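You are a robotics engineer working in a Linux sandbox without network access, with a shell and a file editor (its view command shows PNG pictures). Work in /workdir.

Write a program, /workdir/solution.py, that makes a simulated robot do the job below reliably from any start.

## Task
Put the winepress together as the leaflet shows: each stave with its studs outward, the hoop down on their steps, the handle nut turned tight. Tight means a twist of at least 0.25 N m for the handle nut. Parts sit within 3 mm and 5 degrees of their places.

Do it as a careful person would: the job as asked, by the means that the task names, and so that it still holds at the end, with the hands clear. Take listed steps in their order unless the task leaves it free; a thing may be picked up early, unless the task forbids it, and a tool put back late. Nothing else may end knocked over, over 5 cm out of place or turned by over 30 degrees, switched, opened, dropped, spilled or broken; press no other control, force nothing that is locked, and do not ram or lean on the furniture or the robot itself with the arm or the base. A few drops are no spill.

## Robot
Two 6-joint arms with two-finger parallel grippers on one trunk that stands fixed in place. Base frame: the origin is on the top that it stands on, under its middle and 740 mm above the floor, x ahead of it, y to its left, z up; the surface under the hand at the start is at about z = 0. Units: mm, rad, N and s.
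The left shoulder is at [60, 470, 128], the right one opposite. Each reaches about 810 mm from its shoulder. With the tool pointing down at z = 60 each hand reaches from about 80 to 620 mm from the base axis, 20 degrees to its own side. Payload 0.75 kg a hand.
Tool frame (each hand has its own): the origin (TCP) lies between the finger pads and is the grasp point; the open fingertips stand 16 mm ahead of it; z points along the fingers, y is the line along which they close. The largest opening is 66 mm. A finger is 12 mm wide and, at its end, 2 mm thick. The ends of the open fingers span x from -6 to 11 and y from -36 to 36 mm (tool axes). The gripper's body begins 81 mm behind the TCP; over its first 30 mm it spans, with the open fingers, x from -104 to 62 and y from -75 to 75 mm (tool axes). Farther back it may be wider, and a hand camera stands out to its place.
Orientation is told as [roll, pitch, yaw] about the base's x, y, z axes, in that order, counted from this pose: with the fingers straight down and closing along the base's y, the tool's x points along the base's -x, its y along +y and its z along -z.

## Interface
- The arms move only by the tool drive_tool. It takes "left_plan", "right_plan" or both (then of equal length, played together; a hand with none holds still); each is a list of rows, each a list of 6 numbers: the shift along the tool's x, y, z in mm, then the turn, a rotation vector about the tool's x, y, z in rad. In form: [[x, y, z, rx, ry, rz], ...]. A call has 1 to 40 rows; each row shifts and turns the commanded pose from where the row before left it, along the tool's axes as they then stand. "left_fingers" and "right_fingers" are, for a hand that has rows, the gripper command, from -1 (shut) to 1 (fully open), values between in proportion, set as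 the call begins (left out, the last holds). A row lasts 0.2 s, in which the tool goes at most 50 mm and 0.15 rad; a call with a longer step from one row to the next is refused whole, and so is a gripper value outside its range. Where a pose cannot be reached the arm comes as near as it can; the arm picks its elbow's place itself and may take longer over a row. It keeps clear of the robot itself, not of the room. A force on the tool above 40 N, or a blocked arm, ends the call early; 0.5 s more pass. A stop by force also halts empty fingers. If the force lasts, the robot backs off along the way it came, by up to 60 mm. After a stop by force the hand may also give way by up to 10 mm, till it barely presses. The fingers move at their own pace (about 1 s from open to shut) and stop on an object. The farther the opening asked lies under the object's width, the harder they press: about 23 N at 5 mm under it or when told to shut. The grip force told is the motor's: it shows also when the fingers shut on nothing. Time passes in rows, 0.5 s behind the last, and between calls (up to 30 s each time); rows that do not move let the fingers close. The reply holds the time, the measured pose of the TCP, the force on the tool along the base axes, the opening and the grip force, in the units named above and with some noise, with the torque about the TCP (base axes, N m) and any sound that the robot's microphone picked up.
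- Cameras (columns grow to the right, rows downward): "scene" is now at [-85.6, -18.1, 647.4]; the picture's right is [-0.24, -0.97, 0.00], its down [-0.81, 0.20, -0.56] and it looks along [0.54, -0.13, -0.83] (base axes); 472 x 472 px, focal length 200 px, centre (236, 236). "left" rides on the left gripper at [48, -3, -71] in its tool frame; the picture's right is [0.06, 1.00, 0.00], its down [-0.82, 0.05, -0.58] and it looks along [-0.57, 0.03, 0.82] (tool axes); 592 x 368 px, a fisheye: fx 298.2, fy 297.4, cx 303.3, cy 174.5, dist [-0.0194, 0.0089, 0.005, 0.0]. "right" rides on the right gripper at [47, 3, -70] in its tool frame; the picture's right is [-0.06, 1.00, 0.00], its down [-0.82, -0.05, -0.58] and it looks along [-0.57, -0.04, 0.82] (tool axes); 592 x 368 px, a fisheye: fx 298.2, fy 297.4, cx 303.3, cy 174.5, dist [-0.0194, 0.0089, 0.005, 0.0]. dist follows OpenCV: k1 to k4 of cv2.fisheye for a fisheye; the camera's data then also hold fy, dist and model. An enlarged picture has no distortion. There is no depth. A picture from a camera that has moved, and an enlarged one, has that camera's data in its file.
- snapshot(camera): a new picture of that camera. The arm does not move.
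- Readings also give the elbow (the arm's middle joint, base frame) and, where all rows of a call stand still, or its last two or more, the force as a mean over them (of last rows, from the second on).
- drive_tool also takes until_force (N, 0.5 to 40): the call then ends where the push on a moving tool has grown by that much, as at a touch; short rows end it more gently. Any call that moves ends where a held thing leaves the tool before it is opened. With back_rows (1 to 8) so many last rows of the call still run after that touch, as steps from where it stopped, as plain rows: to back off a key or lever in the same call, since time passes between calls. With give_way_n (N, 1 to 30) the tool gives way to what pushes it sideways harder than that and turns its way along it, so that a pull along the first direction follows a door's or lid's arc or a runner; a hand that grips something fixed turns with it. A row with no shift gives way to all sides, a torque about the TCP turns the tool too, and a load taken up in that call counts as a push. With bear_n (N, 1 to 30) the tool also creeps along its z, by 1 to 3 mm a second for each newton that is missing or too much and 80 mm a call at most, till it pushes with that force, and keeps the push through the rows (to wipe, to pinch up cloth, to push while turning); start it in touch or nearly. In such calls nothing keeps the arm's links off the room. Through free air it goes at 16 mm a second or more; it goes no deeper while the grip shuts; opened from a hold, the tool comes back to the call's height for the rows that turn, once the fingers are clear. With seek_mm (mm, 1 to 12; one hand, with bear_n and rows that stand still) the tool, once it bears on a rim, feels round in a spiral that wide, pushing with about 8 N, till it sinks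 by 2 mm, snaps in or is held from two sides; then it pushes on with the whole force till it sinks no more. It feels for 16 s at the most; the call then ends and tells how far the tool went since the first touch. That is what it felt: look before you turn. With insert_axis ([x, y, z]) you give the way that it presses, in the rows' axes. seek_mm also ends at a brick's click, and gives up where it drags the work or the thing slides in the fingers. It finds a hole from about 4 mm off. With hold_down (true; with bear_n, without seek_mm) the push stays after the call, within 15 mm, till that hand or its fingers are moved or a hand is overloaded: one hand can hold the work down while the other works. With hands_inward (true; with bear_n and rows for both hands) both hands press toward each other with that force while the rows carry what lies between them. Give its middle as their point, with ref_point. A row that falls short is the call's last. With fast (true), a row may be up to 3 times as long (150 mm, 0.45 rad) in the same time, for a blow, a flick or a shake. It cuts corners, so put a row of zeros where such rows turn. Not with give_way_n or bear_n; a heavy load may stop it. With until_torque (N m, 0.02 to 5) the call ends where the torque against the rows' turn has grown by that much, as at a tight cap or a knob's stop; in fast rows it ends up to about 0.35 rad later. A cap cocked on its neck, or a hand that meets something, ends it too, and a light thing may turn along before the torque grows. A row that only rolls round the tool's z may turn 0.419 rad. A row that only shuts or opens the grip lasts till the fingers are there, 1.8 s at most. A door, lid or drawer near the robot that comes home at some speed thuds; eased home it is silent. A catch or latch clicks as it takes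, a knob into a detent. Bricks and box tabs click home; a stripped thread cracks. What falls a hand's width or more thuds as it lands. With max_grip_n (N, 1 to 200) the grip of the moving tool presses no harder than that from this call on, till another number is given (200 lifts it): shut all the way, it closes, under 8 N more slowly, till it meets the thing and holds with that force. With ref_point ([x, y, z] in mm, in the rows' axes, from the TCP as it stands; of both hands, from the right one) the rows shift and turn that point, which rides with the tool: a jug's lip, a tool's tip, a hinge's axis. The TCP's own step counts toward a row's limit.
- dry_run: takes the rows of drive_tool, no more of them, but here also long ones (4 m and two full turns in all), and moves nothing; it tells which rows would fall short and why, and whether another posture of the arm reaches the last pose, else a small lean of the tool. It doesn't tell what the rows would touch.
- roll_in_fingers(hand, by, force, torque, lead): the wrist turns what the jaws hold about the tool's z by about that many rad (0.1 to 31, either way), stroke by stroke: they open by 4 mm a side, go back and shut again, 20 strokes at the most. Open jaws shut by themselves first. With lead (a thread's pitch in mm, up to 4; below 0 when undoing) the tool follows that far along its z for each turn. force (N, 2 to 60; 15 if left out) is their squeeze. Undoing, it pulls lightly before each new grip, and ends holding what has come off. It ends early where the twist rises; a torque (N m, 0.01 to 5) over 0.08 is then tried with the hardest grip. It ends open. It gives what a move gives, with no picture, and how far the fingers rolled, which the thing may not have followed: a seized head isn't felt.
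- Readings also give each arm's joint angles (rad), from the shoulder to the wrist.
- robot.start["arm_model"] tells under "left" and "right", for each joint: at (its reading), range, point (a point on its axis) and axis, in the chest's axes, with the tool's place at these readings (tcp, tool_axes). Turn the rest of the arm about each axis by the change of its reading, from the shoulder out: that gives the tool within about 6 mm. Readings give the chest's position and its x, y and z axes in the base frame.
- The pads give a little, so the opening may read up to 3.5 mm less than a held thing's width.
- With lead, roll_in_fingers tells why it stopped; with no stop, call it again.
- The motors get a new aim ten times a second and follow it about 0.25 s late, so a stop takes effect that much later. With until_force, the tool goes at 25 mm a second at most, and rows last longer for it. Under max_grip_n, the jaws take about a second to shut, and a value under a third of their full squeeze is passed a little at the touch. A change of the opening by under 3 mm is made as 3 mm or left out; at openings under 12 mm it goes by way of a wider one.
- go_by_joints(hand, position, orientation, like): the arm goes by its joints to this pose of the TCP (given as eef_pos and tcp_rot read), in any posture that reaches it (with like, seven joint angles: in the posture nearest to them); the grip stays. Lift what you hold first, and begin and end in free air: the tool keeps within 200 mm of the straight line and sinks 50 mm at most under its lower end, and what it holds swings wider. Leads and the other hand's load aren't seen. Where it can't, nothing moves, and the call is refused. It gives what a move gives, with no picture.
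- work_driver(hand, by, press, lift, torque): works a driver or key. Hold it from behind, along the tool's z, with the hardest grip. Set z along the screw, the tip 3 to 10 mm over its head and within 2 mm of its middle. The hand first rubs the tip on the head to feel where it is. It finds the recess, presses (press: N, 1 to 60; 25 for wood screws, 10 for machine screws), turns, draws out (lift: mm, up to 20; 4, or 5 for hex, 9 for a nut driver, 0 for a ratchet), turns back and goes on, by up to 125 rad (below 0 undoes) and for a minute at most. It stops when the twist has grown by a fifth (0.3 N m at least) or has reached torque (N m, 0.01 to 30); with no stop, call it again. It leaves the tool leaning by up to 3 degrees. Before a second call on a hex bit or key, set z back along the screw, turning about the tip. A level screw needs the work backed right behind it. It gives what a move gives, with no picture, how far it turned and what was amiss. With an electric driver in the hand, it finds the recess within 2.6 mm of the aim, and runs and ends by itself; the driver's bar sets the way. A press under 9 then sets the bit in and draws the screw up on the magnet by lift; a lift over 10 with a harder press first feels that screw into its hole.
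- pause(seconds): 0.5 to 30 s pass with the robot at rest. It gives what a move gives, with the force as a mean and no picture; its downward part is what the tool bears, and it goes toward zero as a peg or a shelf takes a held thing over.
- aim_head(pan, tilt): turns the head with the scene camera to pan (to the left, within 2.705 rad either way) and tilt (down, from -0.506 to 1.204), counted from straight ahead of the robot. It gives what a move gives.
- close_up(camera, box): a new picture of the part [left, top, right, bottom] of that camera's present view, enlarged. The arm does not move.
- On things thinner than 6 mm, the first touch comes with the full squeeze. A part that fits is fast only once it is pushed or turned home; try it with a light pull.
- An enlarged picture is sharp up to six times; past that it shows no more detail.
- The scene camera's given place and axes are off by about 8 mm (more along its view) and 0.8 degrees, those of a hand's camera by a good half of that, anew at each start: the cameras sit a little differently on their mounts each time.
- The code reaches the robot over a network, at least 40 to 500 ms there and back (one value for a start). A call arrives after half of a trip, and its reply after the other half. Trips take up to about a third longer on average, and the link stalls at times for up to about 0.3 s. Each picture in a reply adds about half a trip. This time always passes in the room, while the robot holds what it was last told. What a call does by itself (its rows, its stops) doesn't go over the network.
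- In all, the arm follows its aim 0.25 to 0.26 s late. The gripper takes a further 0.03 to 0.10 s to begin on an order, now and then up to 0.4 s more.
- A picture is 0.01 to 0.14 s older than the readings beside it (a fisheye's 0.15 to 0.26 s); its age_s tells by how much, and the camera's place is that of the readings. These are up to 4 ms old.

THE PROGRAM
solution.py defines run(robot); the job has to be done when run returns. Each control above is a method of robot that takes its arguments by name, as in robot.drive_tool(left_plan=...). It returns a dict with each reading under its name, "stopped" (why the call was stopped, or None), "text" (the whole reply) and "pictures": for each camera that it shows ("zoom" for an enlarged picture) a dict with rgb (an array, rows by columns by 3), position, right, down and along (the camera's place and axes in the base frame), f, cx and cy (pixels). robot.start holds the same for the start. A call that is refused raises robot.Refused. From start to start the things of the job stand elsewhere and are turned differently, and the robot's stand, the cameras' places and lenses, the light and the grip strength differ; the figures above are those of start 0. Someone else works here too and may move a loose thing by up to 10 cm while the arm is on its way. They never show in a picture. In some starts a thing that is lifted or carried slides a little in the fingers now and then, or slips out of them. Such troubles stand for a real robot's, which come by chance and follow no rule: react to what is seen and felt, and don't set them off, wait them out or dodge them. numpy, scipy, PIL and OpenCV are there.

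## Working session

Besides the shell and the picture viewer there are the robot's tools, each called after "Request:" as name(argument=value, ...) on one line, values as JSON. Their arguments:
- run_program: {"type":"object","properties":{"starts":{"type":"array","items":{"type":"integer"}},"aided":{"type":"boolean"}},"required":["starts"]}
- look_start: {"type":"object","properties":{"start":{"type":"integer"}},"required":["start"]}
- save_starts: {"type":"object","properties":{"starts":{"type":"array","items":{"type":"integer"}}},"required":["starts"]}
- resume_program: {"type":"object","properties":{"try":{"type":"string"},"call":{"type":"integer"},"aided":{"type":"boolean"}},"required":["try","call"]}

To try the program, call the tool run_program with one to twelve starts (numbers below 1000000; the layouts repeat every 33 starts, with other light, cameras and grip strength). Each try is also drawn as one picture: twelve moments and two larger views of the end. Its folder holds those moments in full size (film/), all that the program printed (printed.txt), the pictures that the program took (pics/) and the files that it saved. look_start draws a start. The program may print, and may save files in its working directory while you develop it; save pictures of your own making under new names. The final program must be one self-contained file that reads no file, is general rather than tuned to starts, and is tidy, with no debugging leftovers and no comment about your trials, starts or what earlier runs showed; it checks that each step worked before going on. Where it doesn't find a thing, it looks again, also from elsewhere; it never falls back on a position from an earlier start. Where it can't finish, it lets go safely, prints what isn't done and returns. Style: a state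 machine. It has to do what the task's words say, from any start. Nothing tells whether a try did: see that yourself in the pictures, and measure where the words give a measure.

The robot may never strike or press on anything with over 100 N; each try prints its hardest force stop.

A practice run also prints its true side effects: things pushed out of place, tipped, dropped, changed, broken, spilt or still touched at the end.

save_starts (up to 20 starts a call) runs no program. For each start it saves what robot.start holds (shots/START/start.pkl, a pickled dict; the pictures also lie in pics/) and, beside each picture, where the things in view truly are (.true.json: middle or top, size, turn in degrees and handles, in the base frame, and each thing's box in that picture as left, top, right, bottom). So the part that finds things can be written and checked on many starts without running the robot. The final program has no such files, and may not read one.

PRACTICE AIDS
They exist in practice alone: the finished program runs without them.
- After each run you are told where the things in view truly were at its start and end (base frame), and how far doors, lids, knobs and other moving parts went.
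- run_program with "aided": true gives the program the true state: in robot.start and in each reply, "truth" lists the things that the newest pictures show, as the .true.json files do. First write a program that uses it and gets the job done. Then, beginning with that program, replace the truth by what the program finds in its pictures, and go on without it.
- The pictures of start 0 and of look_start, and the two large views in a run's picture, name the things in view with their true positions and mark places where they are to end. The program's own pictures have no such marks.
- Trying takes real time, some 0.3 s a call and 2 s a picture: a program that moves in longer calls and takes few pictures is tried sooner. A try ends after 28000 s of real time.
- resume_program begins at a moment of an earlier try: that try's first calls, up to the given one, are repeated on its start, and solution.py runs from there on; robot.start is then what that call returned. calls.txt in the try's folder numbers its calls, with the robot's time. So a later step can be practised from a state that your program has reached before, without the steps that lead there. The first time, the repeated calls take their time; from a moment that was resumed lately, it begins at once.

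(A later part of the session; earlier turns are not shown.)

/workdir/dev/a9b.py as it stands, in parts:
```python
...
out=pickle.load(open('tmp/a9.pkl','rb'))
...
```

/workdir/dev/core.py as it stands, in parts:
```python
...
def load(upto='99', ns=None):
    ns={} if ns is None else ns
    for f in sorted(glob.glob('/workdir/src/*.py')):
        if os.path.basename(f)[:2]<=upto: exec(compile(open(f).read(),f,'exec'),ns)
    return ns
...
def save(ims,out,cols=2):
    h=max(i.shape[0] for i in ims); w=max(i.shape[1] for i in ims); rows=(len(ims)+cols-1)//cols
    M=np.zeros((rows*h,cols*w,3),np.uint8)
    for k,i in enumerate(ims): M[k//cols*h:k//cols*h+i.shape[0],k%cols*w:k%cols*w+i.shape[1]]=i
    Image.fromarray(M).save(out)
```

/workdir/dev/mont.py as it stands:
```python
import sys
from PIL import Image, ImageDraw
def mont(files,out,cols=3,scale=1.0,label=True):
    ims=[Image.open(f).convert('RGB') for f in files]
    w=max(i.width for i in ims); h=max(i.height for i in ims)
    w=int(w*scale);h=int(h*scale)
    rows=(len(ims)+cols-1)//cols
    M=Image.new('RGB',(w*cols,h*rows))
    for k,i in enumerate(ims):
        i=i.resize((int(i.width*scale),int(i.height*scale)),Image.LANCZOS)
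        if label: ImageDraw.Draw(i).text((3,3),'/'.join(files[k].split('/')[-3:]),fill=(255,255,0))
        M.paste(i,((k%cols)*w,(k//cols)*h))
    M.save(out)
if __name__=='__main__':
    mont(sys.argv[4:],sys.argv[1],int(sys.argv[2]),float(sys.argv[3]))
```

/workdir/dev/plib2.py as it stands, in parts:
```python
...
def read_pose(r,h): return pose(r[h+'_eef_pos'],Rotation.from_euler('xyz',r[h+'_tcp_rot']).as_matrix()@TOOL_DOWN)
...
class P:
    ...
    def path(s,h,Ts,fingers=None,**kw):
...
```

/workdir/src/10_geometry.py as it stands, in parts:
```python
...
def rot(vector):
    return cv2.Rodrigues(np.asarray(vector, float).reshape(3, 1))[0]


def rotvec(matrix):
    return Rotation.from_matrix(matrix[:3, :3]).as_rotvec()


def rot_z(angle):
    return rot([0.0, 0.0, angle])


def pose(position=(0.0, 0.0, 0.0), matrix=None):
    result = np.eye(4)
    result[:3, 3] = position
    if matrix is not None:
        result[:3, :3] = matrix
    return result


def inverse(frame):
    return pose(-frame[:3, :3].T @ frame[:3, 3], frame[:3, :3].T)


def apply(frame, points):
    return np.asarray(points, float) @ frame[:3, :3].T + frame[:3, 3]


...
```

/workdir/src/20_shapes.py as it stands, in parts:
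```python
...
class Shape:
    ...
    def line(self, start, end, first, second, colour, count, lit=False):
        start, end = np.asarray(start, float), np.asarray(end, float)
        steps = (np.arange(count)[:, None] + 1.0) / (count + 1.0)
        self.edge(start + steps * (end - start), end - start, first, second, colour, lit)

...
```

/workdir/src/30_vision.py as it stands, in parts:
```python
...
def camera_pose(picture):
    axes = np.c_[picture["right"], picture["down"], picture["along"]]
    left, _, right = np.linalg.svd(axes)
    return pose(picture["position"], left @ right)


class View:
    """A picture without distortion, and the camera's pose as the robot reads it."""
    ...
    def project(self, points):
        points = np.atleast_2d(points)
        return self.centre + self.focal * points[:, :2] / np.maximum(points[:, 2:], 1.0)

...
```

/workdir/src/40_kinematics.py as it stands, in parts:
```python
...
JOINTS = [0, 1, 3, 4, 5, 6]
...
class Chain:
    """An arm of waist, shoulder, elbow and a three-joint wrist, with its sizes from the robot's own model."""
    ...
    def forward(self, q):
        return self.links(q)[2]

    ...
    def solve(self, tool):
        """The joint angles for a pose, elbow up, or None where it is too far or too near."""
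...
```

```bash
cd /workdir && cat > dev/a9c.py <<'E'
exec(open('/workdir/dev/a9b.py').read().split("for s,(st")[0])
for s,(st,log,Pn) in out.items():
    chs={h:Chain(st['arm_model'][h],np.array(st['chest position'])) for h in('left','right')}
    E=[e for e in log if e['kind']=='pic' and e.get('sup',0)>0.75 and e['h']!='scene']
    for e in E:
        h=e['h']; e['R']=read_pose(e['read'],h)
    M={h:inverse(read_pose(st,h))@camera_pose(st['pictures'][h]) for h in chs}
    for e in E:
        h=e['h']; e['q']=chs[h].solve(e['cam']@inverse(M[h])); e['q0']=chs[h].solve(e['R']); e['qc']=chs[h].solve(e['cmd'])
    def model(p,e):
        o=p[3+12*(e['h']=='right'):][:12]
        return o,Pn@pose([p[0],p[1],0],rot_z(p[2]/100)),M[e['h']]@pose(o[6:9],rot(o[9:12]/100))
    def res(p):
        r=[p[:3]/[2,2,1],p[3:]/np.tile([5]*6+[4,4,4,.8,.8,.8],2)]
        for e in E:
            o,Pq,m=model(p,e)
            d=inverse(chs[e['h']].forward(e['q']+o[:6]/100)@m)@Pq@inverse(e['T'])
            r.append(np.r_[d[:3,3],np.degrees(rotvec(d))]/[1,1,1,.2,.2,.2]*(1 if e['tag']=='big' else .3))
        return np.concatenate(r)
    p=least_squares(res,np.zeros(27),loss='soft_l1').x
    print(s,p)
    for e in E:
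        if e['h']!='left': continue
        o,Pq,m=model(p,e); qt=chs['left'].solve(Pq@inverse(e['T'])@inverse(m))-o[:6]/100
        if s==2 or e['tag'] in('j0','j3'): print(e['tag'],'true-read',((qt-e['q'])*1000).round(0),' read-cmd',((e['q']-e['qc'])*1000).round(0),'settle',((e['q']-e['q0'])*1000).round(0),round(e['pic'].get('age_s',-1),2))
E
python3 dev/a9c.py
```

```text
2 [ 4.19  1.09  0.68  0.03  0.89 -1.8  -1.36  3.69  0.19  0.75  1.74  3.9  -0.28  0.14  0.07  1.53  1.5  -1.2  -5.21  3.38 -7.9  -0.73 -2.26  3.39 -0.23 -0.21 -0.27]
big true-read [  1. -28.  40.  -0. -29.   2.]  read-cmd [  0. -12.  36.  -4. -22.  -2.] settle [-1.  4. -8.  1.  7. -0.] 0.25
big true-read [  0.  19. -37.  -3.  21.  -8.]  read-cmd [  2. -35.  84.  -6. -49.  -0.] settle [ 0. -6. 12.  0. -7. -0.] 0.23
big true-read [-1.  2. -1.  2.  2. -1.]  read-cmd [ 4. 17. 12. -8. -9.  3.] settle [-2. -1.  3.  3. -5. -3.] 0.22
big true-read [ 3. -2.  7. -8. -9. 14.]  read-cmd [  5. -13.  34.  -9. -22.  -1.] settle [-0. -0.  0.  5.  2. -4.] 0.22
big true-read [-1.  2. -5.  5.  0. -0.]  read-cmd [  4. -39.  91.  -4. -54.  -3.] settle [-1.  3. -5.  0.  4.  1.] 0.24
big true-read [ -3.   4.  -3.  -0.  -1. -10.]  read-cmd [  1.  14.  20.  -8. -14.   1.] settle [ 0. -1.  0.  1.  1.  2.] 0.25
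big true-read [ -0.  -1. -15.  -0.  21.   1.]  read-cmd [ 1.  2. 10. -9. -6.  4.] settle [ 0.  0.  2.  0. -2. -0.] 0.24
big true-read [ -2.  21. -45.   9.  43.  -9.]  read-cmd [  6.  18.   8. -19. -11.  15.] settle [-0. -0.  4.  3. -5. -2.] 0.25
big true-read [  1. -17.  33.  -1. -33.   1.]  read-cmd [ -0.  -6.  27.  -7. -18.   3.] settle [-1.  2. -5.  3.  5. -2.] 0.24
j0 true-read [-9. -1.  1. -0. -1. -1.]  read-cmd [  4.  -4.  24.  -7. -17.   3.] settle [-1. -0.  1.  3. -0. -2.] 0.24
j0 true-read [ 5. -0.  1. -0. -1.  1.]  read-cmd [  5.  -5.  24.  -7. -17.   2.] settle [-1.  1. -1.  3.  1. -3.] 0.24
j0 true-read [ 2. -1.  2. -0. -1. -0.]  read-cmd [  7.  -4.  23.  -8. -17.   3.] settle [-0.  0. -1.  2.  0. -1.] 0.24
j0 true-read [ 3. -1.  1. -0. -1.  0.]  read-cmd [  6.  -4.  23.  -8. -18.   2.] settle [-0.  1.  0.  1. -1. -1.] 0.25
j0 true-read [ 8.  0.  0. -2. -0.  2.]  read-cmd [  4.  -5.  24.  -7. -18.   3.] settle [-0.  0. -0.  1. -0. -0.] 0.22
j0 true-read [-4. -1.  3. -1. -2.  1.]  read-cmd [  2.  -3.  22.  -8. -17.   3.] settle [-0.  1. -1.  2. -0. -0.] 0.23
j0 true-read [-3. -1.  1. -1. -1.  1.]  read-cmd [  2.  -3.  23.  -8. -18.   5.] settle [-1.  0. -0.  3.  0. -3.] 0.24
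j1 true-read [ 1. -7. -2. -3.  2.  1.]  read-cmd [  2.  -3.  23.  -8. -19.   5.] settle [0. 2. 0. 1. 1. 1.] 0.22
j1 true-read [ 0. -1. -0. -0.  1.  0.]  read-cmd [  2.  19.  19.  -8. -16.   6.] settle [-0.  1. -2.  1.  2. -0.] 0.25
j1 true-read [ 1.  3.  0. -1.  1.  1.]  read-cmd [  2.  21.  17.  -8. -12.   5.] settle [-0. -2. -1.  3. -1. -2.] 0.23
j1 true-read [ 1.  0.  1. -2. -0.  1.]  read-cmd [  2.  20.  18.  -6. -14.   5.] settle [-1.  0. -0.  3.  1. -2.] 0.23
j1 true-read [-1.  1.  2.  0. -2. -0.]  read-cmd [  4.  18.  18.  -7. -16.   6.] settle [-0. -0.  1.  2.  0. -2.] 0.22
j1 true-read [ 0. -7.  2. -1. -9.  1.]  read-cmd [  3.  -5.  23.  -9. -15.   5.] settle [ 1.  2.  1. -0.  1.  1.] 0.24
j1 true-read [ 1. -3.  1. -1. -1.  1.]  read-cmd [  2.  -6.  22.  -9. -15.   5.] settle [-2.  1. -1.  2.  2. -3.] 0.23
j2 true-read [ 0. -0. -7. -1.  1.  1.]  read-cmd [  2.  -5.  17.  -8. -20.   5.] settle [-0.  1.  0.  2. -1. -2.] 0.24
j2 true-read [ 0. -0.  1. -1.  2.  1.]  read-cmd [  3.  -5.  31.  -9. -20.   5.] settle [ 0.  0.  0.  2. -0. -2.] 0.23
j2 true-read [-0. -0.  0. -1.  2.  0.]  read-cmd [  3.  -4.  24.  -9. -15.   6.] settle [ 1.  1. -1.  1. -0. -0.] 0.23
j2 true-read [ 1. -1.  0. -3.  0.  1.]  read-cmd [  2.  -4.  30.  -5. -16.   5.] settle [-0. -0.  1.  1. -0. -1.] 0.25
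j2 true-read [ 0. -2. 13. -1. -2.  1.]  read-cmd [  2.  -3.  28.  -6. -16.   5.] settle [-1.  0. -2.  3.  1. -2.] 0.24
j2 true-read [-0. -2.  1.  0. -3.  1.]  read-cmd [  3.  -3.  12.  -7. -15.   5.] settle [-1.  1.  0.  1.  0. -2.] 0.25
j2 true-read [-0. -1. -0.  0. -2.  1.]  read-cmd [  2.  -3.  14.  -8. -15.   5.] settle [-1.  0. -0.  2.  1. -3.] 0.24
j3 true-read [ -1.  -1.   2. -15.  -1.   1.]  read-cmd [  3.  -3.  14.  -8. -13.   3.] settle [ 0.  1. -1.  5.  1. -1.] 0.24
j3 true-read [-0. -0.  0.  6. -0.  0.]  read-cmd [  2.  -3.  15.  -5. -12.   2.] settle [-1. -0.  0.  0.  0. -2.] 0.25
j3 true-read [-1. -1.  1.  3. -0. -0.]  read-cmd [  3.  -3.  15.  -4. -15.   2.] settle [-1.  0. -1.  2.  1. -2.] 0.24
j3 true-read [ 0. -1.  1.  1. -1.  1.]  read-cmd [  2.  -3.  15.  -3. -14.   2.] settle [-0. -0.  1.  1. -1. -1.] 0.22
j3 true-read [ 1. -0. -0.  8.  2.  1.]  read-cmd [  3.  -3.  17.  -4. -18.   6.] settle [ 0.  0.  1. -2. -3. -1.] 0.22
j3 true-read [ 1. -0.  1. -9. -1.  3.]  read-cmd [  2.  -3.  18.  -8. -17.   2.] settle [-1.  0.  0.  4.  1. -3.] 0.23
j3 true-read [ 0. -1.  1. -3. -0.  1.]  read-cmd [  2.  -2.  19. -14. -19.   3.] settle [-1. -0.  0.  2. -1. -2.] 0.23
j4 true-read [ 0.  0. -2. -1. -6.  1.]  read-cmd [  2.  -2.  21.  -8. -23.   2.] settle [ 0.  1.  0. -0.  3.  1.] 0.23
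j4 true-read [-0.  1. -2. -0.  5. -0.]  read-cmd [  3.  -2.  20. -10. -12.   3.] settle [-1. -1.  2.  2. -3. -0.] 0.22
j4 true-read [ 0. -1.  1. -1.  1.  1.]  read-cmd [  3.  -1.  19.  -9. -12.   3.] settle [-0.  1. -1.  2.  1. -0.] 0.23
j4 true-read [ 1. -1.  1. -1.  5.  1.]  read-cmd [  2.  -1.  19.  -9. -12.   3.] settle [-0.  0. -0.  1. -3. -0.] 0.23
j4 true-read [-0. -1.  2. -3. 10.  0.]  read-cmd [  2.  -2.  20.  -6. -11.   3.] settle [-0. -1.  1.  2. -1. -2.] 0.24
j4 true-read [ 0. -2.  4. -0. -6.  1.]  read-cmd [  2.  -1.  18.  -7. -21.   3.] settle [-0.  1. -1.  1.  1. -2.] 0.24
j4 true-read [ 1. -0. -0. -1. -4.  1.]  read-cmd [  2.  -2.  20.  -6. -14.   2.] settle [-1. -0.  1.  2.  0. -2.] 0.24
j5 true-read [ 0. -1.  1. -1. -0. -2.]  read-cmd [  2.  -1.  18.  -7. -15.  -2.] settle [-0. -0.  1.  2. -0. -1.] 0.25
j5 true-read [ 1. -0.  1. -1. -1.  2.]  read-cmd [  2.  -1.  18.  -7. -11.   3.] settle [-1.  0. -0.  2.  1. -2.] 0.22
j5 true-read [ 0. -0.  0. -1.  0.  5.]  read-cmd [  3.  -1.  19.  -6. -13.   5.] settle [-0.  0. -0.  2.  2. -4.] 0.22
j5 true-read [ 0. -1.  2. -0. -0.  6.]  read-cmd [  2.  -0.  17.  -6. -14.   5.] settle [-0. -0.  1.  1. -1. -3.] 0.23
j5 true-read [ 0. -1.  2. -1. -1.  2.]  read-cmd [  2.  -1.  17.  -6. -13.  10.] settle [-1. -0.  0.  2.  0.  0.] 0.22
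j5 true-read [ 0. -0.  1. -1. -1. -0.]  read-cmd [  2.  -1.  18.  -6. -14.  -2.] settle [-0. -1.  2.  1. -1. -0.] 0.23
j5 true-read [ 0. -1.  2. -0. -2. -6.]  read-cmd [  2.  -0.  17.  -7. -13.   3.] settle [ 0. -0.  1.  0. -1.  1.] 0.22
20 [-1.06  2.19 -0.72  0.75  0.49 -1.07  0.2  -1.43  3.7  -6.54 -2.71  5.91 -0.33 -0.4  -0.28  0.79  1.09 -0.85 -4.35  1.26 -8.74  1.04  1.01  5.34 -0.31 -0.23 -0.34]
j0 true-read [-2.  0. -1. -0.  1. -2.]  read-cmd [  2.  -7.  31.  -6. -23.   5.] settle [ 0. -0.  1. -0. -1.  1.] 0.18
j0 true-read [-0. -0. -1. -1.  1.  0.]  read-cmd [  5.  -6.  29.  -6. -23.   4.] settle [-1. -1.  2.  1. -2. -2.] 0.17
j0 true-read [-1. -1.  0. -0.  1. -1.]  read-cmd [  7.  -4.  27.  -7. -23.   4.] settle [ 1.  1. -2. -1.  1.  2.] 0.18
j0 true-read [-0. -1. -0. -0.  1.  0.]  read-cmd [  6.  -4.  26.  -7. -23.   3.] settle [-0. -0.  1. -1. -1. -0.] 0.17
j0 true-read [ 1. -1.  0. -0.  0.  1.]  read-cmd [  3.  -3.  24.  -7. -22.   3.] settle [ 0.  0.  0. -1. -1.  1.] 0.16
j0 true-read [ 0. -0. -0.  1.  0. -0.]  read-cmd [ -1.  -4.  25.  -7. -22.   3.] settle [ 0. -1.  1. -1. -2. -0.] 0.17
j0 true-read [-1. -0. -0.  0. -0. -1.]  read-cmd [ -3.  -4.  25.  -7. -22.   4.] settle [ 1.  1. -1. -1.  1.  1.] 0.17
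j3 true-read [-0.  1. -2. -1.  1. -0.]  read-cmd [  1.  -1.  17.  -9. -16.   1.] settle [-0. -0.  2.  6.  0.  1.] 0.18
j3 true-read [-1. -0. -1.  1.  1. -1.]  read-cmd [  1.  -1.  17.   0. -17.   2.] settle [ 1.  0. -0. -3. -1.  2.] 0.18
j3 true-read [ 0. -0. -0. -0.  1.  1.]  read-cmd [  0.  -0.  16.  -2. -15.   1.] settle [-1.  0. -0. -1. -1. -1.] 0.17
j3 true-read [-0. -1. -0. -0.  1. -0.]  read-cmd [  1.   0.  16.  -8. -17.   4.] settle [ 0.  1. -1. -4. -1.  0.] 0.16
j3 true-read [ 1. -0. -0.  0.  1.  0.]  read-cmd [  1.   0.  16.  -4. -17.   7.] settle [-0.  0.  0. -2. -0. -1.] 0.17
j3 true-read [ 1. -0. -1.  0.  1.  0.]  read-cmd [  1.  -0.  17.  -6. -16.   4.] settle [-1. -0.  1.  2. -2. -1.] 0.17
j3 true-read [ 0. -1. -0. -0.  1.  0.]  read-cmd [  1.   1.  16.  -8. -15.   4.] settle [ 0.  0.  0.  2. -0.  1.] 0.17
```

```bash
cd /workdir
cat > dev/a9d.py <<'E'
exec(open('/workdir/dev/a9b.py').read().split("for s,(st")[0])
for s,(st,log,Pn) in out.items():
  for h in ('left','right'):
    ch=Chain(st['arm_model'][h],np.array(st['chest position']))
    M=[e for e in log if e['kind']=='move' and e['h']==h]
    Q=np.array([np.array(e['read'][h+'_joint angles'])[JOINTS] for e in M]); C=np.array([ch.solve(e['cmd']) for e in M])
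    d=np.diff(C,axis=0); small=np.flatnonzero(np.abs(d).max(1)<0.13)+1
    small=small[-24:]
    print(s,h,'q0',C[small].mean(0))
    for j in range(6):
        dq=(Q[small,j]-Q[small-1,j])*1000; e=(Q[small,j]-C[small,j])*1000
        A=np.c_[np.ones(len(e)),np.sign(dq)*(np.abs(dq)>3),dq]; ok=np.abs(dq)>3
        k=np.linalg.lstsq(A[ok],e[ok],rcond=None)[0]
        print('  j',j,'bias,band,lag',k,'res',(A[ok]@k-e[ok]).std().round(1),'n',ok.sum())
    if s==20 and h=='left':
        for i in small[:14]: print(((C[i]-C[i-1])*1000).round(0),((Q[i]-C[i])*1000).round(0),np.array(M[i]['read'][h+'_eef_pos'])-M[i]['cmd'][:3,3],M[i]['read'][h+'_contact_force'])
E
python3 dev/a9d.py; python3 dev/mont.py tmp/m.png 4 0.8 $(for s in 1 4 7 10 13 16 19 22 25 28 31 32; do echo shots/$s/pics/000_scene.png; done)
```

```text
2 left q0 [ 1.28  0.17  1.48 -0.01  1.23  0.01]
  j 0 bias,band,lag [ 2.94 -2.77  0.04] res 1.8 n 23
  j 1 bias,band,lag [  6.37 -11.11  -0.06] res 2.6 n 17
  j 2 bias,band,lag [19.29 -6.13 -0.05] res 3.0 n 19
  j 3 bias,band,lag [-8.7  -1.75 -0.07] res 2.6 n 22
  j 4 bias,band,lag [-13.19  -3.93  -0.03] res 3.6 n 21
  j 5 bias,band,lag [ 3.14 -0.75 -0.07] res 2.7 n 20
2 right q0 [ 1.24 -0.06  1.76 -0.    1.17 -0.  ]
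  j 0 bias,band,lag [ 2.26 -2.43  0.02] res 1.7 n 22
  j 1 bias,band,lag [-4.55 -7.8  -0.07] res 2.5 n 20
  j 2 bias,band,lag [23.72 -9.02 -0.04] res 3.5 n 19
  j 3 bias,band,lag [-3.16 -2.22 -0.03] res 2.5 n 22
  j 4 bias,band,lag [-19.33  -5.56  -0.01] res 2.7 n 20
  j 5 bias,band,lag [ 0.95 -1.14 -0.05] res 3.1 n 23
20 left q0 [ 1.17  0.    1.7  -0.01  1.19  0.01]
  j 0 bias,band,lag [ 3.28 -5.26  0.07] res 2.3 n 21
  j 1 bias,band,lag [  6.86 -11.37  -0.  ] res 2.6 n 17
  j 2 bias,band,lag [15.97 -7.46 -0.02] res 2.9 n 16
  j 3 bias,band,lag [-6.77 -3.6  -0.02] res 1.8 n 23
  j 4 bias,band,lag [-12.88  -1.97  -0.08] res 3.7 n 21
  j 5 bias,band,lag [ 2.89 -1.16 -0.05] res 2.8 n 23
[ 29.  27. -34. -34.  -2.  -8.] [ -2.  -3.  24.  -1. -11.   2.] [-0.18  3.98 -6.42] [-3.7, 11.5, -4.0]
[-91. -29. -14.  13.   2.  -9.] [  1.  20.  19. -10.  -9.   6.] [  1.17   1.65 -14.91] [0.5, -0.7, -6.4]
[68. 32. 28. 52. -3. 17.] [  1.  -5.  11. -11. -13.   3.] [ 1.68  1.28 -0.77] [0.3, -1.7, 5.8]
[ 12. -24. -15. -57.   5.  -3.] [ -4.  18.  27.  -3. -15.  -3.] [  1.72   2.8  -15.36] [0.9, -0.6, -7.1]
[-48.  -8.  15.  37.  17.   3.] [  2.  17.  10. -11. -21.   0.] [ 2.44 -2.29 -9.86] [5.8, -13.1, 1.4]
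[  9.   2.  24.  24. -37.  29.] [ -4.  15.  10.  -9. -11.  -3.] [ 3.46  0.61 -8.75] [6.4, -11.9, 3.3]
[ 50.  23. -13. -45.  68.  11.] [ -1.  -6.  24.  -2. -17.  -2.] [ 0.14  2.72 -4.58] [-2.5, 9.3, -5.0]
[ 11.  13.   2. -22. -37. -33.] [-1. -4. 18. -1. -4.  5.] [-0.52  4.32 -5.1 ] [-2.9, 9.5, -3.0]
[-77. -23.   2.  48. -29. -33.] [  5.  19.  17. -15.  -6.   5.] [  0.31   1.64 -12.77] [2.3, -3.6, -4.2]
[ 21. -39.  33. -30.  38.  10.] [  1.  15.  10.  -4. -21.   1.] [ 1.33 -2.25 -8.14] [5.8, -11.9, 2.0]
[ 50.  62. -28. -43.  -7.  24.] [ 3. -5. 21. -3. -9.  2.] [-2.04  3.39 -4.74] [-4.6, 11.2, -3.6]
[-14. -48.  30.  22. -18.   6.] [  5.  15.  10.  -7. -10.   1.] [-0.32 -0.96 -8.83] [4.4, -14.0, 2.9]
[-24.  66. -41.  17.   7. -51.] [  6.  -7.  26.  -8. -15.  10.] [-2.63  3.31 -5.24] [-5.5, 10.8, -4.5]
[-33. -34.  10.  48.  -9.  70.] [  6.  22.  13. -11.  -8.   2.] [ -0.29   0.3  -12.66] [2.7, -6.5, -2.1]
20 right q0 [ 1.22  0.19  1.44 -0.    1.23 -0.  ]
  j 0 bias,band,lag [ 2.65 -2.32  0.05] res 2.7 n 22
  j 1 bias,band,lag [ 18.02 -12.88  -0.01] res 3.3 n 16
  j 2 bias,band,lag [14.7  -6.56  0.  ] res 5.7 n 16
  j 3 bias,band,lag [-13.75  -1.68  -0.06] res 2.5 n 23
  j 4 bias,band,lag [-8.74 -4.83  0.03] res 5.8 n 24
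  j 5 bias,band,lag [ 3.49 -3.65  0.05] res 3.9 n 21
```

View /workdir/tmp/m.png

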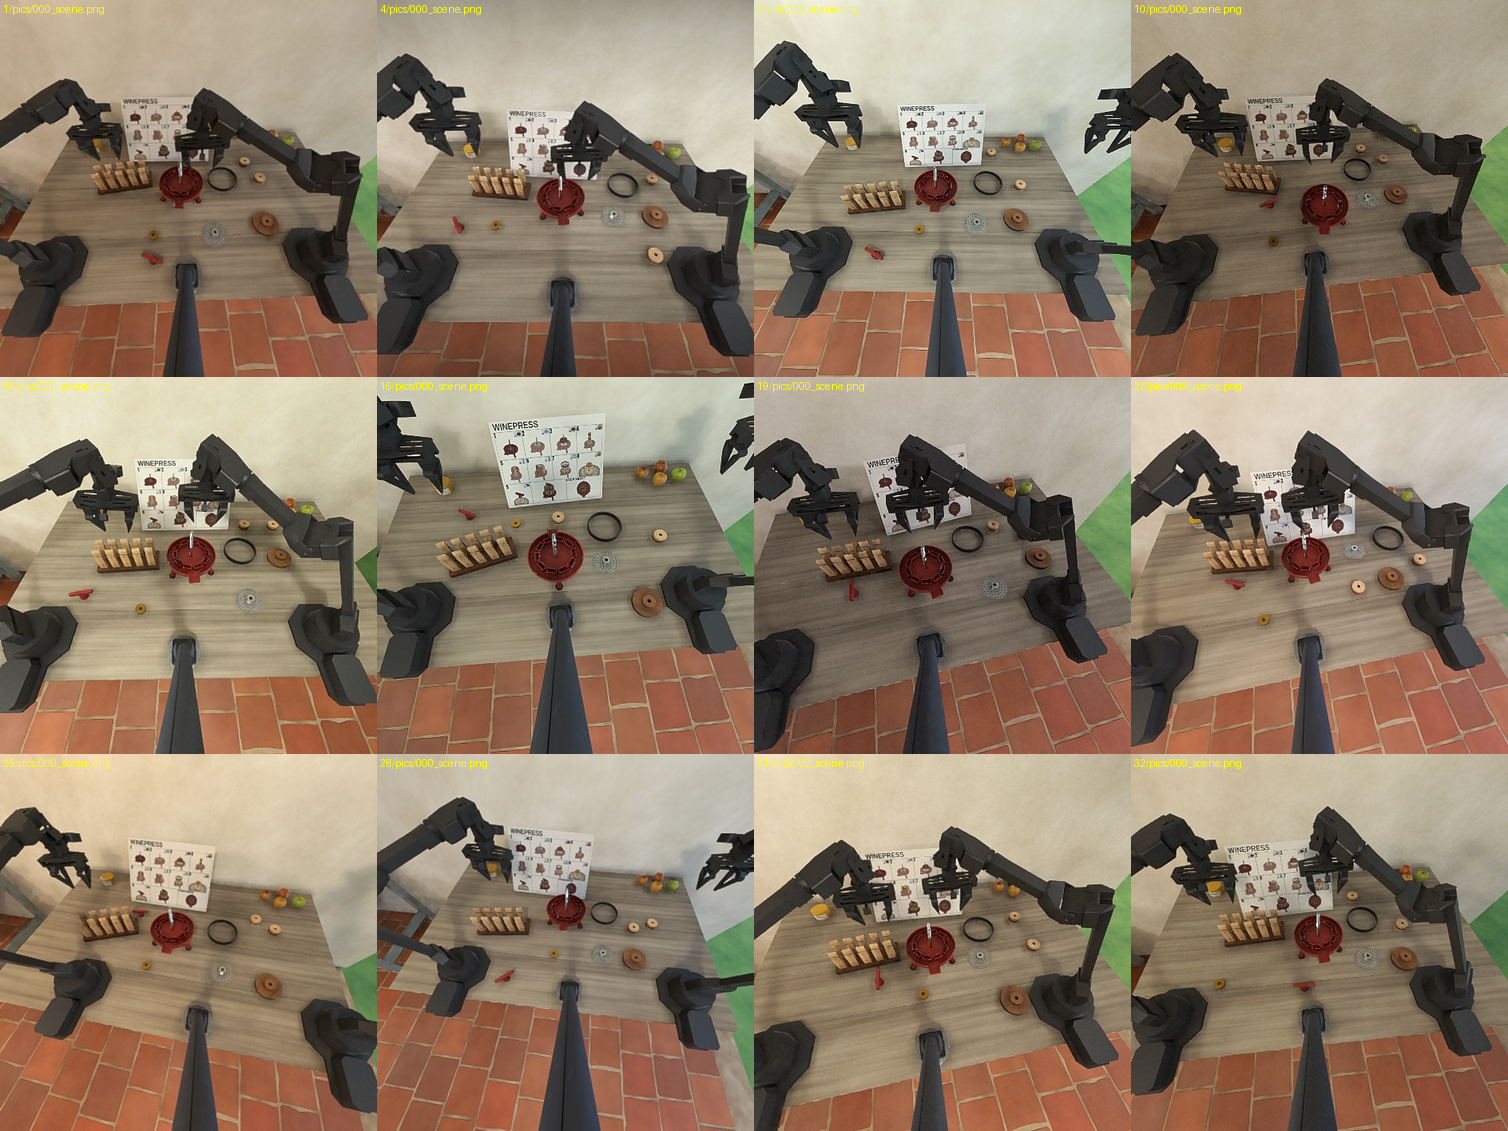

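```bash
cd /workdir && python3 - <<'E'
import sys; sys.path.insert(0,'dev')
from core import *
ims=[];hs=[]
for s in (2,20):
    st,log=pickle.load(open(f'runs/009_start{s}/log.pkl','rb'))
    for e in log:
        if e.get('tag')=='nut' and e['h']=='left': ims.append(cv2.resize(e['pic']['rgb'],(480,480)))
        if e.get('tag')=='hand': hs.append(np.clip(e['pic']['rgb']*1.8,0,255).astype(np.uint8))
save(ims,'tmp/nut.png',3); save(hs[:2],'tmp/hand.png',2)
E
```

```text
(no output)
```

View /workdir/tmp/nut.png

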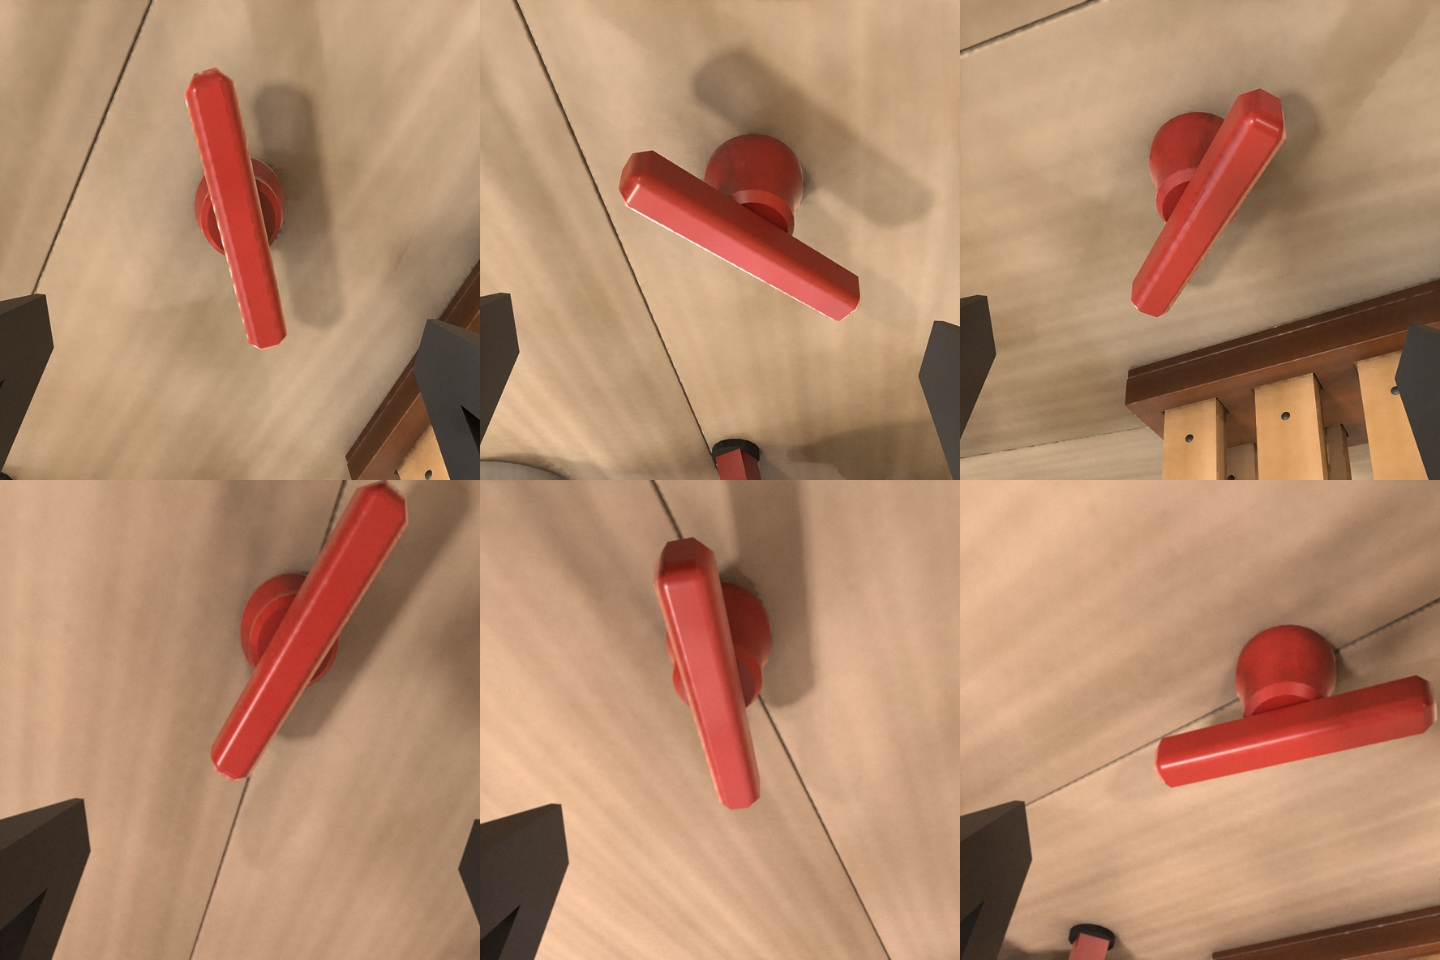

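View /workdir/tmp/hand.png

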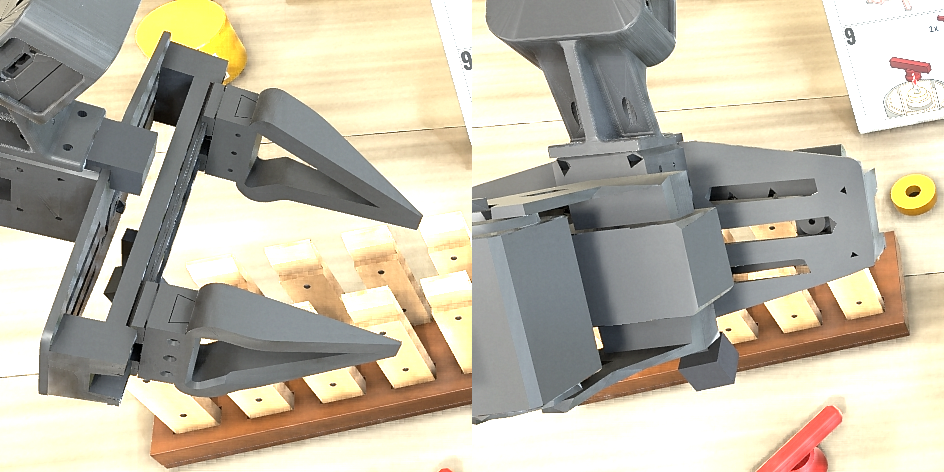

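```bash
cd /workdir && cat > dev/a9e.py <<'E'
exec(open('/workdir/dev/a9b.py').read().split("for s,(st")[0])
CAL={}
for s,(st,log,Pn) in out.items():
    chs={h:Chain(st['arm_model'][h],np.array(st['chest position'])) for h in('left','right')}
    E=[e for e in log if e['kind']=='pic' and e.get('sup',0)>0.75 and e['h']!='scene']
    M={h:inverse(read_pose(st,h))@camera_pose(st['pictures'][h]) for h in chs}
    for e in E: e['q']=chs[e['h']].solve(e['cam']@inverse(M[e['h']]))
    def model(p,h):
        o=p[3+12*(h=='right'):][:12]
        return o,Pn@pose([p[0],p[1],0],rot_z(p[2]/100)),M[h]@pose(o[6:9],rot(o[9:12]/100))
    def res(p):
        r=[p[:3]/[1,1,.6],p[3:]/np.tile([5]*6+[4,4,4,.6,.6,.6],2)]
        for e in E:
            o,Pq,m=model(p,e['h'])
            d=inverse(chs[e['h']].forward(e['q']+o[:6]/100)@m)@Pq@inverse(e['T'])
            r.append(np.r_[d[:3,3],np.degrees(rotvec(d))]/[.5,.5,.5,.1,.1,.1]*(1 if e['tag']=='big' else .3))
        return np.concatenate(r)
    p=least_squares(res,np.zeros(27),loss='cauchy').x; print(p)
    e=[e for e in log if e.get('tag')=='pan'][0]
    o,Pq,m=model(p,'left')
    CAL[s]=dict(off=o[:6]/100,mount=m,M=M['left'],pan=Pq,scene=Pq@inverse(e['T'])@inverse(e['cam']),ch=chs['left'])
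def true_cam(s,e):
    c=CAL[s]; C=camera_pose(e['pic'])
    if e['h']=='scene': return c['scene']@C
E
cat > dev/a9f.py <<'E'
exec(open('/workdir/dev/a9e.py').read())
from scipy.spatial import ConvexHull
ims=[]
for s in (2,20):
    st,log=pickle.load(open(f'runs/009_start{s}/log.pkl','rb')); c=CAL[s]
    for e in log:
        if e.get('tag')=='hand':
            v=View(e['pic']); C=true_cam(s,e); T=c['ch'].forward(c['ch'].solve(read_pose(e['read'],'left'))+c['off']); F=inverse(C)@T
            im=cv2.resize(np.clip(v.rgb*1.6,0,255).astype(np.uint8),None,fx=2,fy=2,interpolation=cv2.INTER_CUBIC)
            def L(a,b,col):
                u=(v.project(apply(F,[a,b]))+.5)*2; cv2.line(im,tuple(u[0].astype(int)),tuple(u[1].astype(int)),col,1,cv2.LINE_AA)
            for sg in (-1,1):
                tip=[[-6,33*sg,16],[11,33*sg,16],[11,36*sg,16],[-6,36*sg,16]]; base=[[-15,33*sg,-60],[20,33*sg,-60],[20,65*sg,-60],[-15,65*sg,-60]]
                for k in range(4): L(tip[k],tip[k-1],(255,0,0)); L(base[k],base[k-1],(255,0,0)); L(tip[k],base[k],(0,255,0))
            b=[[-25,-75,-81],[25,-75,-81],[25,75,-81],[-25,75,-81]]
            for k in range(4): L(b[k],b[k-1],(0,0,255))
            print(s,inverse(F)[:3,3])
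            ims.append(im)
save([ims[0],ims[2]],'tmp/hand.png',2)
E
python3 dev/a9f.py
```

```text
[ 4.68  0.74  0.54  0.09  0.71 -1.26 -1.5   3.36  0.18  0.59  2.33  3.41 -0.27 -0.01 -0.02  1.63  1.37 -0.07 -5.24  2.45 -7.75 -0.54 -0.51  1.1  -0.28 -0.24 -0.2 ]
[-0.52  2.85 -0.85  0.9   0.61 -1.18  0.19 -1.44  3.74 -6.58 -2.56  5.76 -0.34 -0.42 -0.26  0.77  0.68 -0.47 -4.33  1.31 -8.75  1.61  0.8   5.8  -0.35 -0.34 -0.29]
2 [-378.06 -267.09  -43.19]
2 [ -48.52 -145.56 -439.7 ]
20 [-379.46 -292.41  -52.24]
20 [ -55.33 -160.44 -450.67]
```

View /workdir/tmp/hand.png

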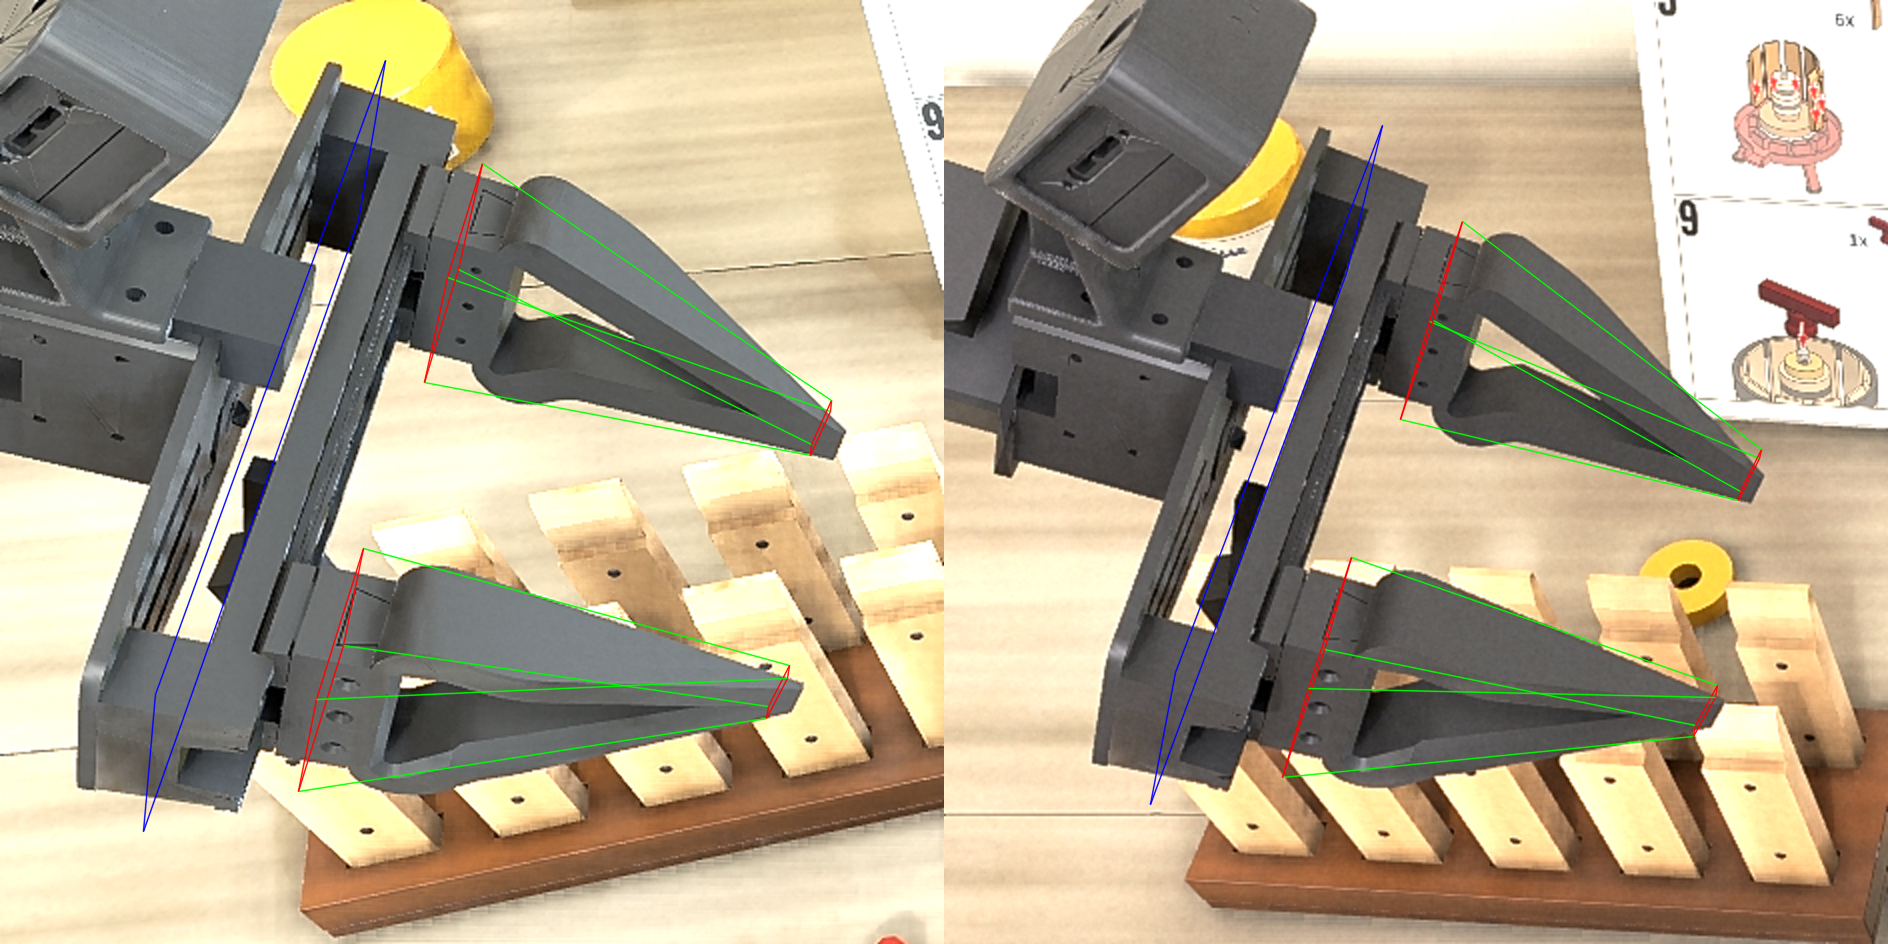

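```bash
cd /workdir && cat dev/p4.py | tail -14; python3 - <<'E'
import sys; sys.path.insert(0,'dev')
from core import *
d=pickle.load(open('runs/008_start8/log.pkl','rb'))
log=d[1] if isinstance(d,tuple) else d
P=[e for e in log if 'pic' in e or 'rgb' in e]
print(len(log),len(P),log[23].keys())
ims=[]
for i in range(23,len(log)):
    e=log[i]; p=e['pic']; print(i,e.get('h',e.get('cam')),p['f'],{k:v for k,v in e['read'].items() if 'opening' in k})
    ims.append(np.clip(255*(p['rgb']/255.)**0.6,0,255).astype(np.uint8))
save(ims[:6],'tmp/m.png',3)
E
```

```text
        for yaw,pitch,z,b in ((0,0,90,0),(-50,-30,70,60),(-10,-30,150,60)) if name=='nut' else ((-70,0,70,0),(-70,-30,50,50)):
            R=ori(yaw=yaw,pitch=pitch)
            d=np.array([np.cos(np.radians(yaw)),np.sin(np.radians(yaw)),0])
            if name=='nut': z=max(z,150 if pitch else 110); b=0
            a.go('left',c+[0,0,220]-b*d,R)
            a.go('left',c+[0,0,z]-b*d,R)
            p=a.snap('left',name)
            a.zoom('left',boxat(p,c,rad+12),name)
            a.go('left',c+[0,0,220]-b*d,R)
    a.go('left',[250,200,250],ori(yaw=-120,pitch=-20))
    for h in ('left','right'):
      for f in (1,0,-0.7):
        a.go(h,*a.cmd[h],fingers=f); a.go(h,*a.cmd[h])
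        a.zoom(h,[130,60,470,330],f'fingers')
42 42 dict_keys(['tag', 'cam', 'pic', 'read', 'truth'])
23 zoom 453.9 {'left_opening': 66.0, 'right_opening': 66.0}
24 zoom 3896.0 {'left_opening': 66.0, 'right_opening': 66.0}
25 left 298.2 {'left_opening': 66.0, 'right_opening': 66.0}
26 zoom 871.2 {'left_opening': 66.0, 'right_opening': 66.0}
27 left 298.2 {'left_opening': 66.0, 'right_opening': 66.0}
28 zoom 967.9 {'left_opening': 66.0, 'right_opening': 66.0}
29 zoom 3896.0 {'left_opening': 66.0, 'right_opening': 66.0}
30 left 298.2 {'left_opening': 66.0, 'right_opening': 66.0}
31 zoom 640.7 {'left_opening': 66.0, 'right_opening': 66.0}
32 left 298.2 {'left_opening': 66.0, 'right_opening': 66.0}
33 zoom 740.2 {'left_opening': 66.0, 'right_opening': 66.0}
34 left 298.2 {'left_opening': 66.0, 'right_opening': 66.0}
35 zoom 742.8 {'left_opening': 66.0, 'right_opening': 66.0}
36 zoom 406.6 {'left_opening': 66.0, 'right_opening': 66.0}
37 zoom 406.6 {'left_opening': 33.0, 'right_opening': 66.0}
38 zoom 406.6 {'left_opening': 9.9, 'right_opening': 66.0}
39 zoom 406.6 {'left_opening': 9.9, 'right_opening': 66.0}
40 zoom 406.6 {'left_opening': 9.9, 'right_opening': 33.0}
41 zoom 406.6 {'left_opening': 9.9, 'right_opening': 9.9}
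```

```bash
cd /workdir && python3 - <<'E'
import sys; sys.path.insert(0,'dev')
from core import *
d=pickle.load(open('runs/008_start8/log.pkl','rb'))
log=d[1] if isinstance(d,tuple) else d
ims=[]
for i in range(36,42):
    e=log[i]; p=e['pic']
    ims.append(np.clip(255*(p['rgb']/255.)**0.6,0,255).astype(np.uint8))
save(ims[:6],'tmp/m.png',3)
E
```

```text
(no output)
```

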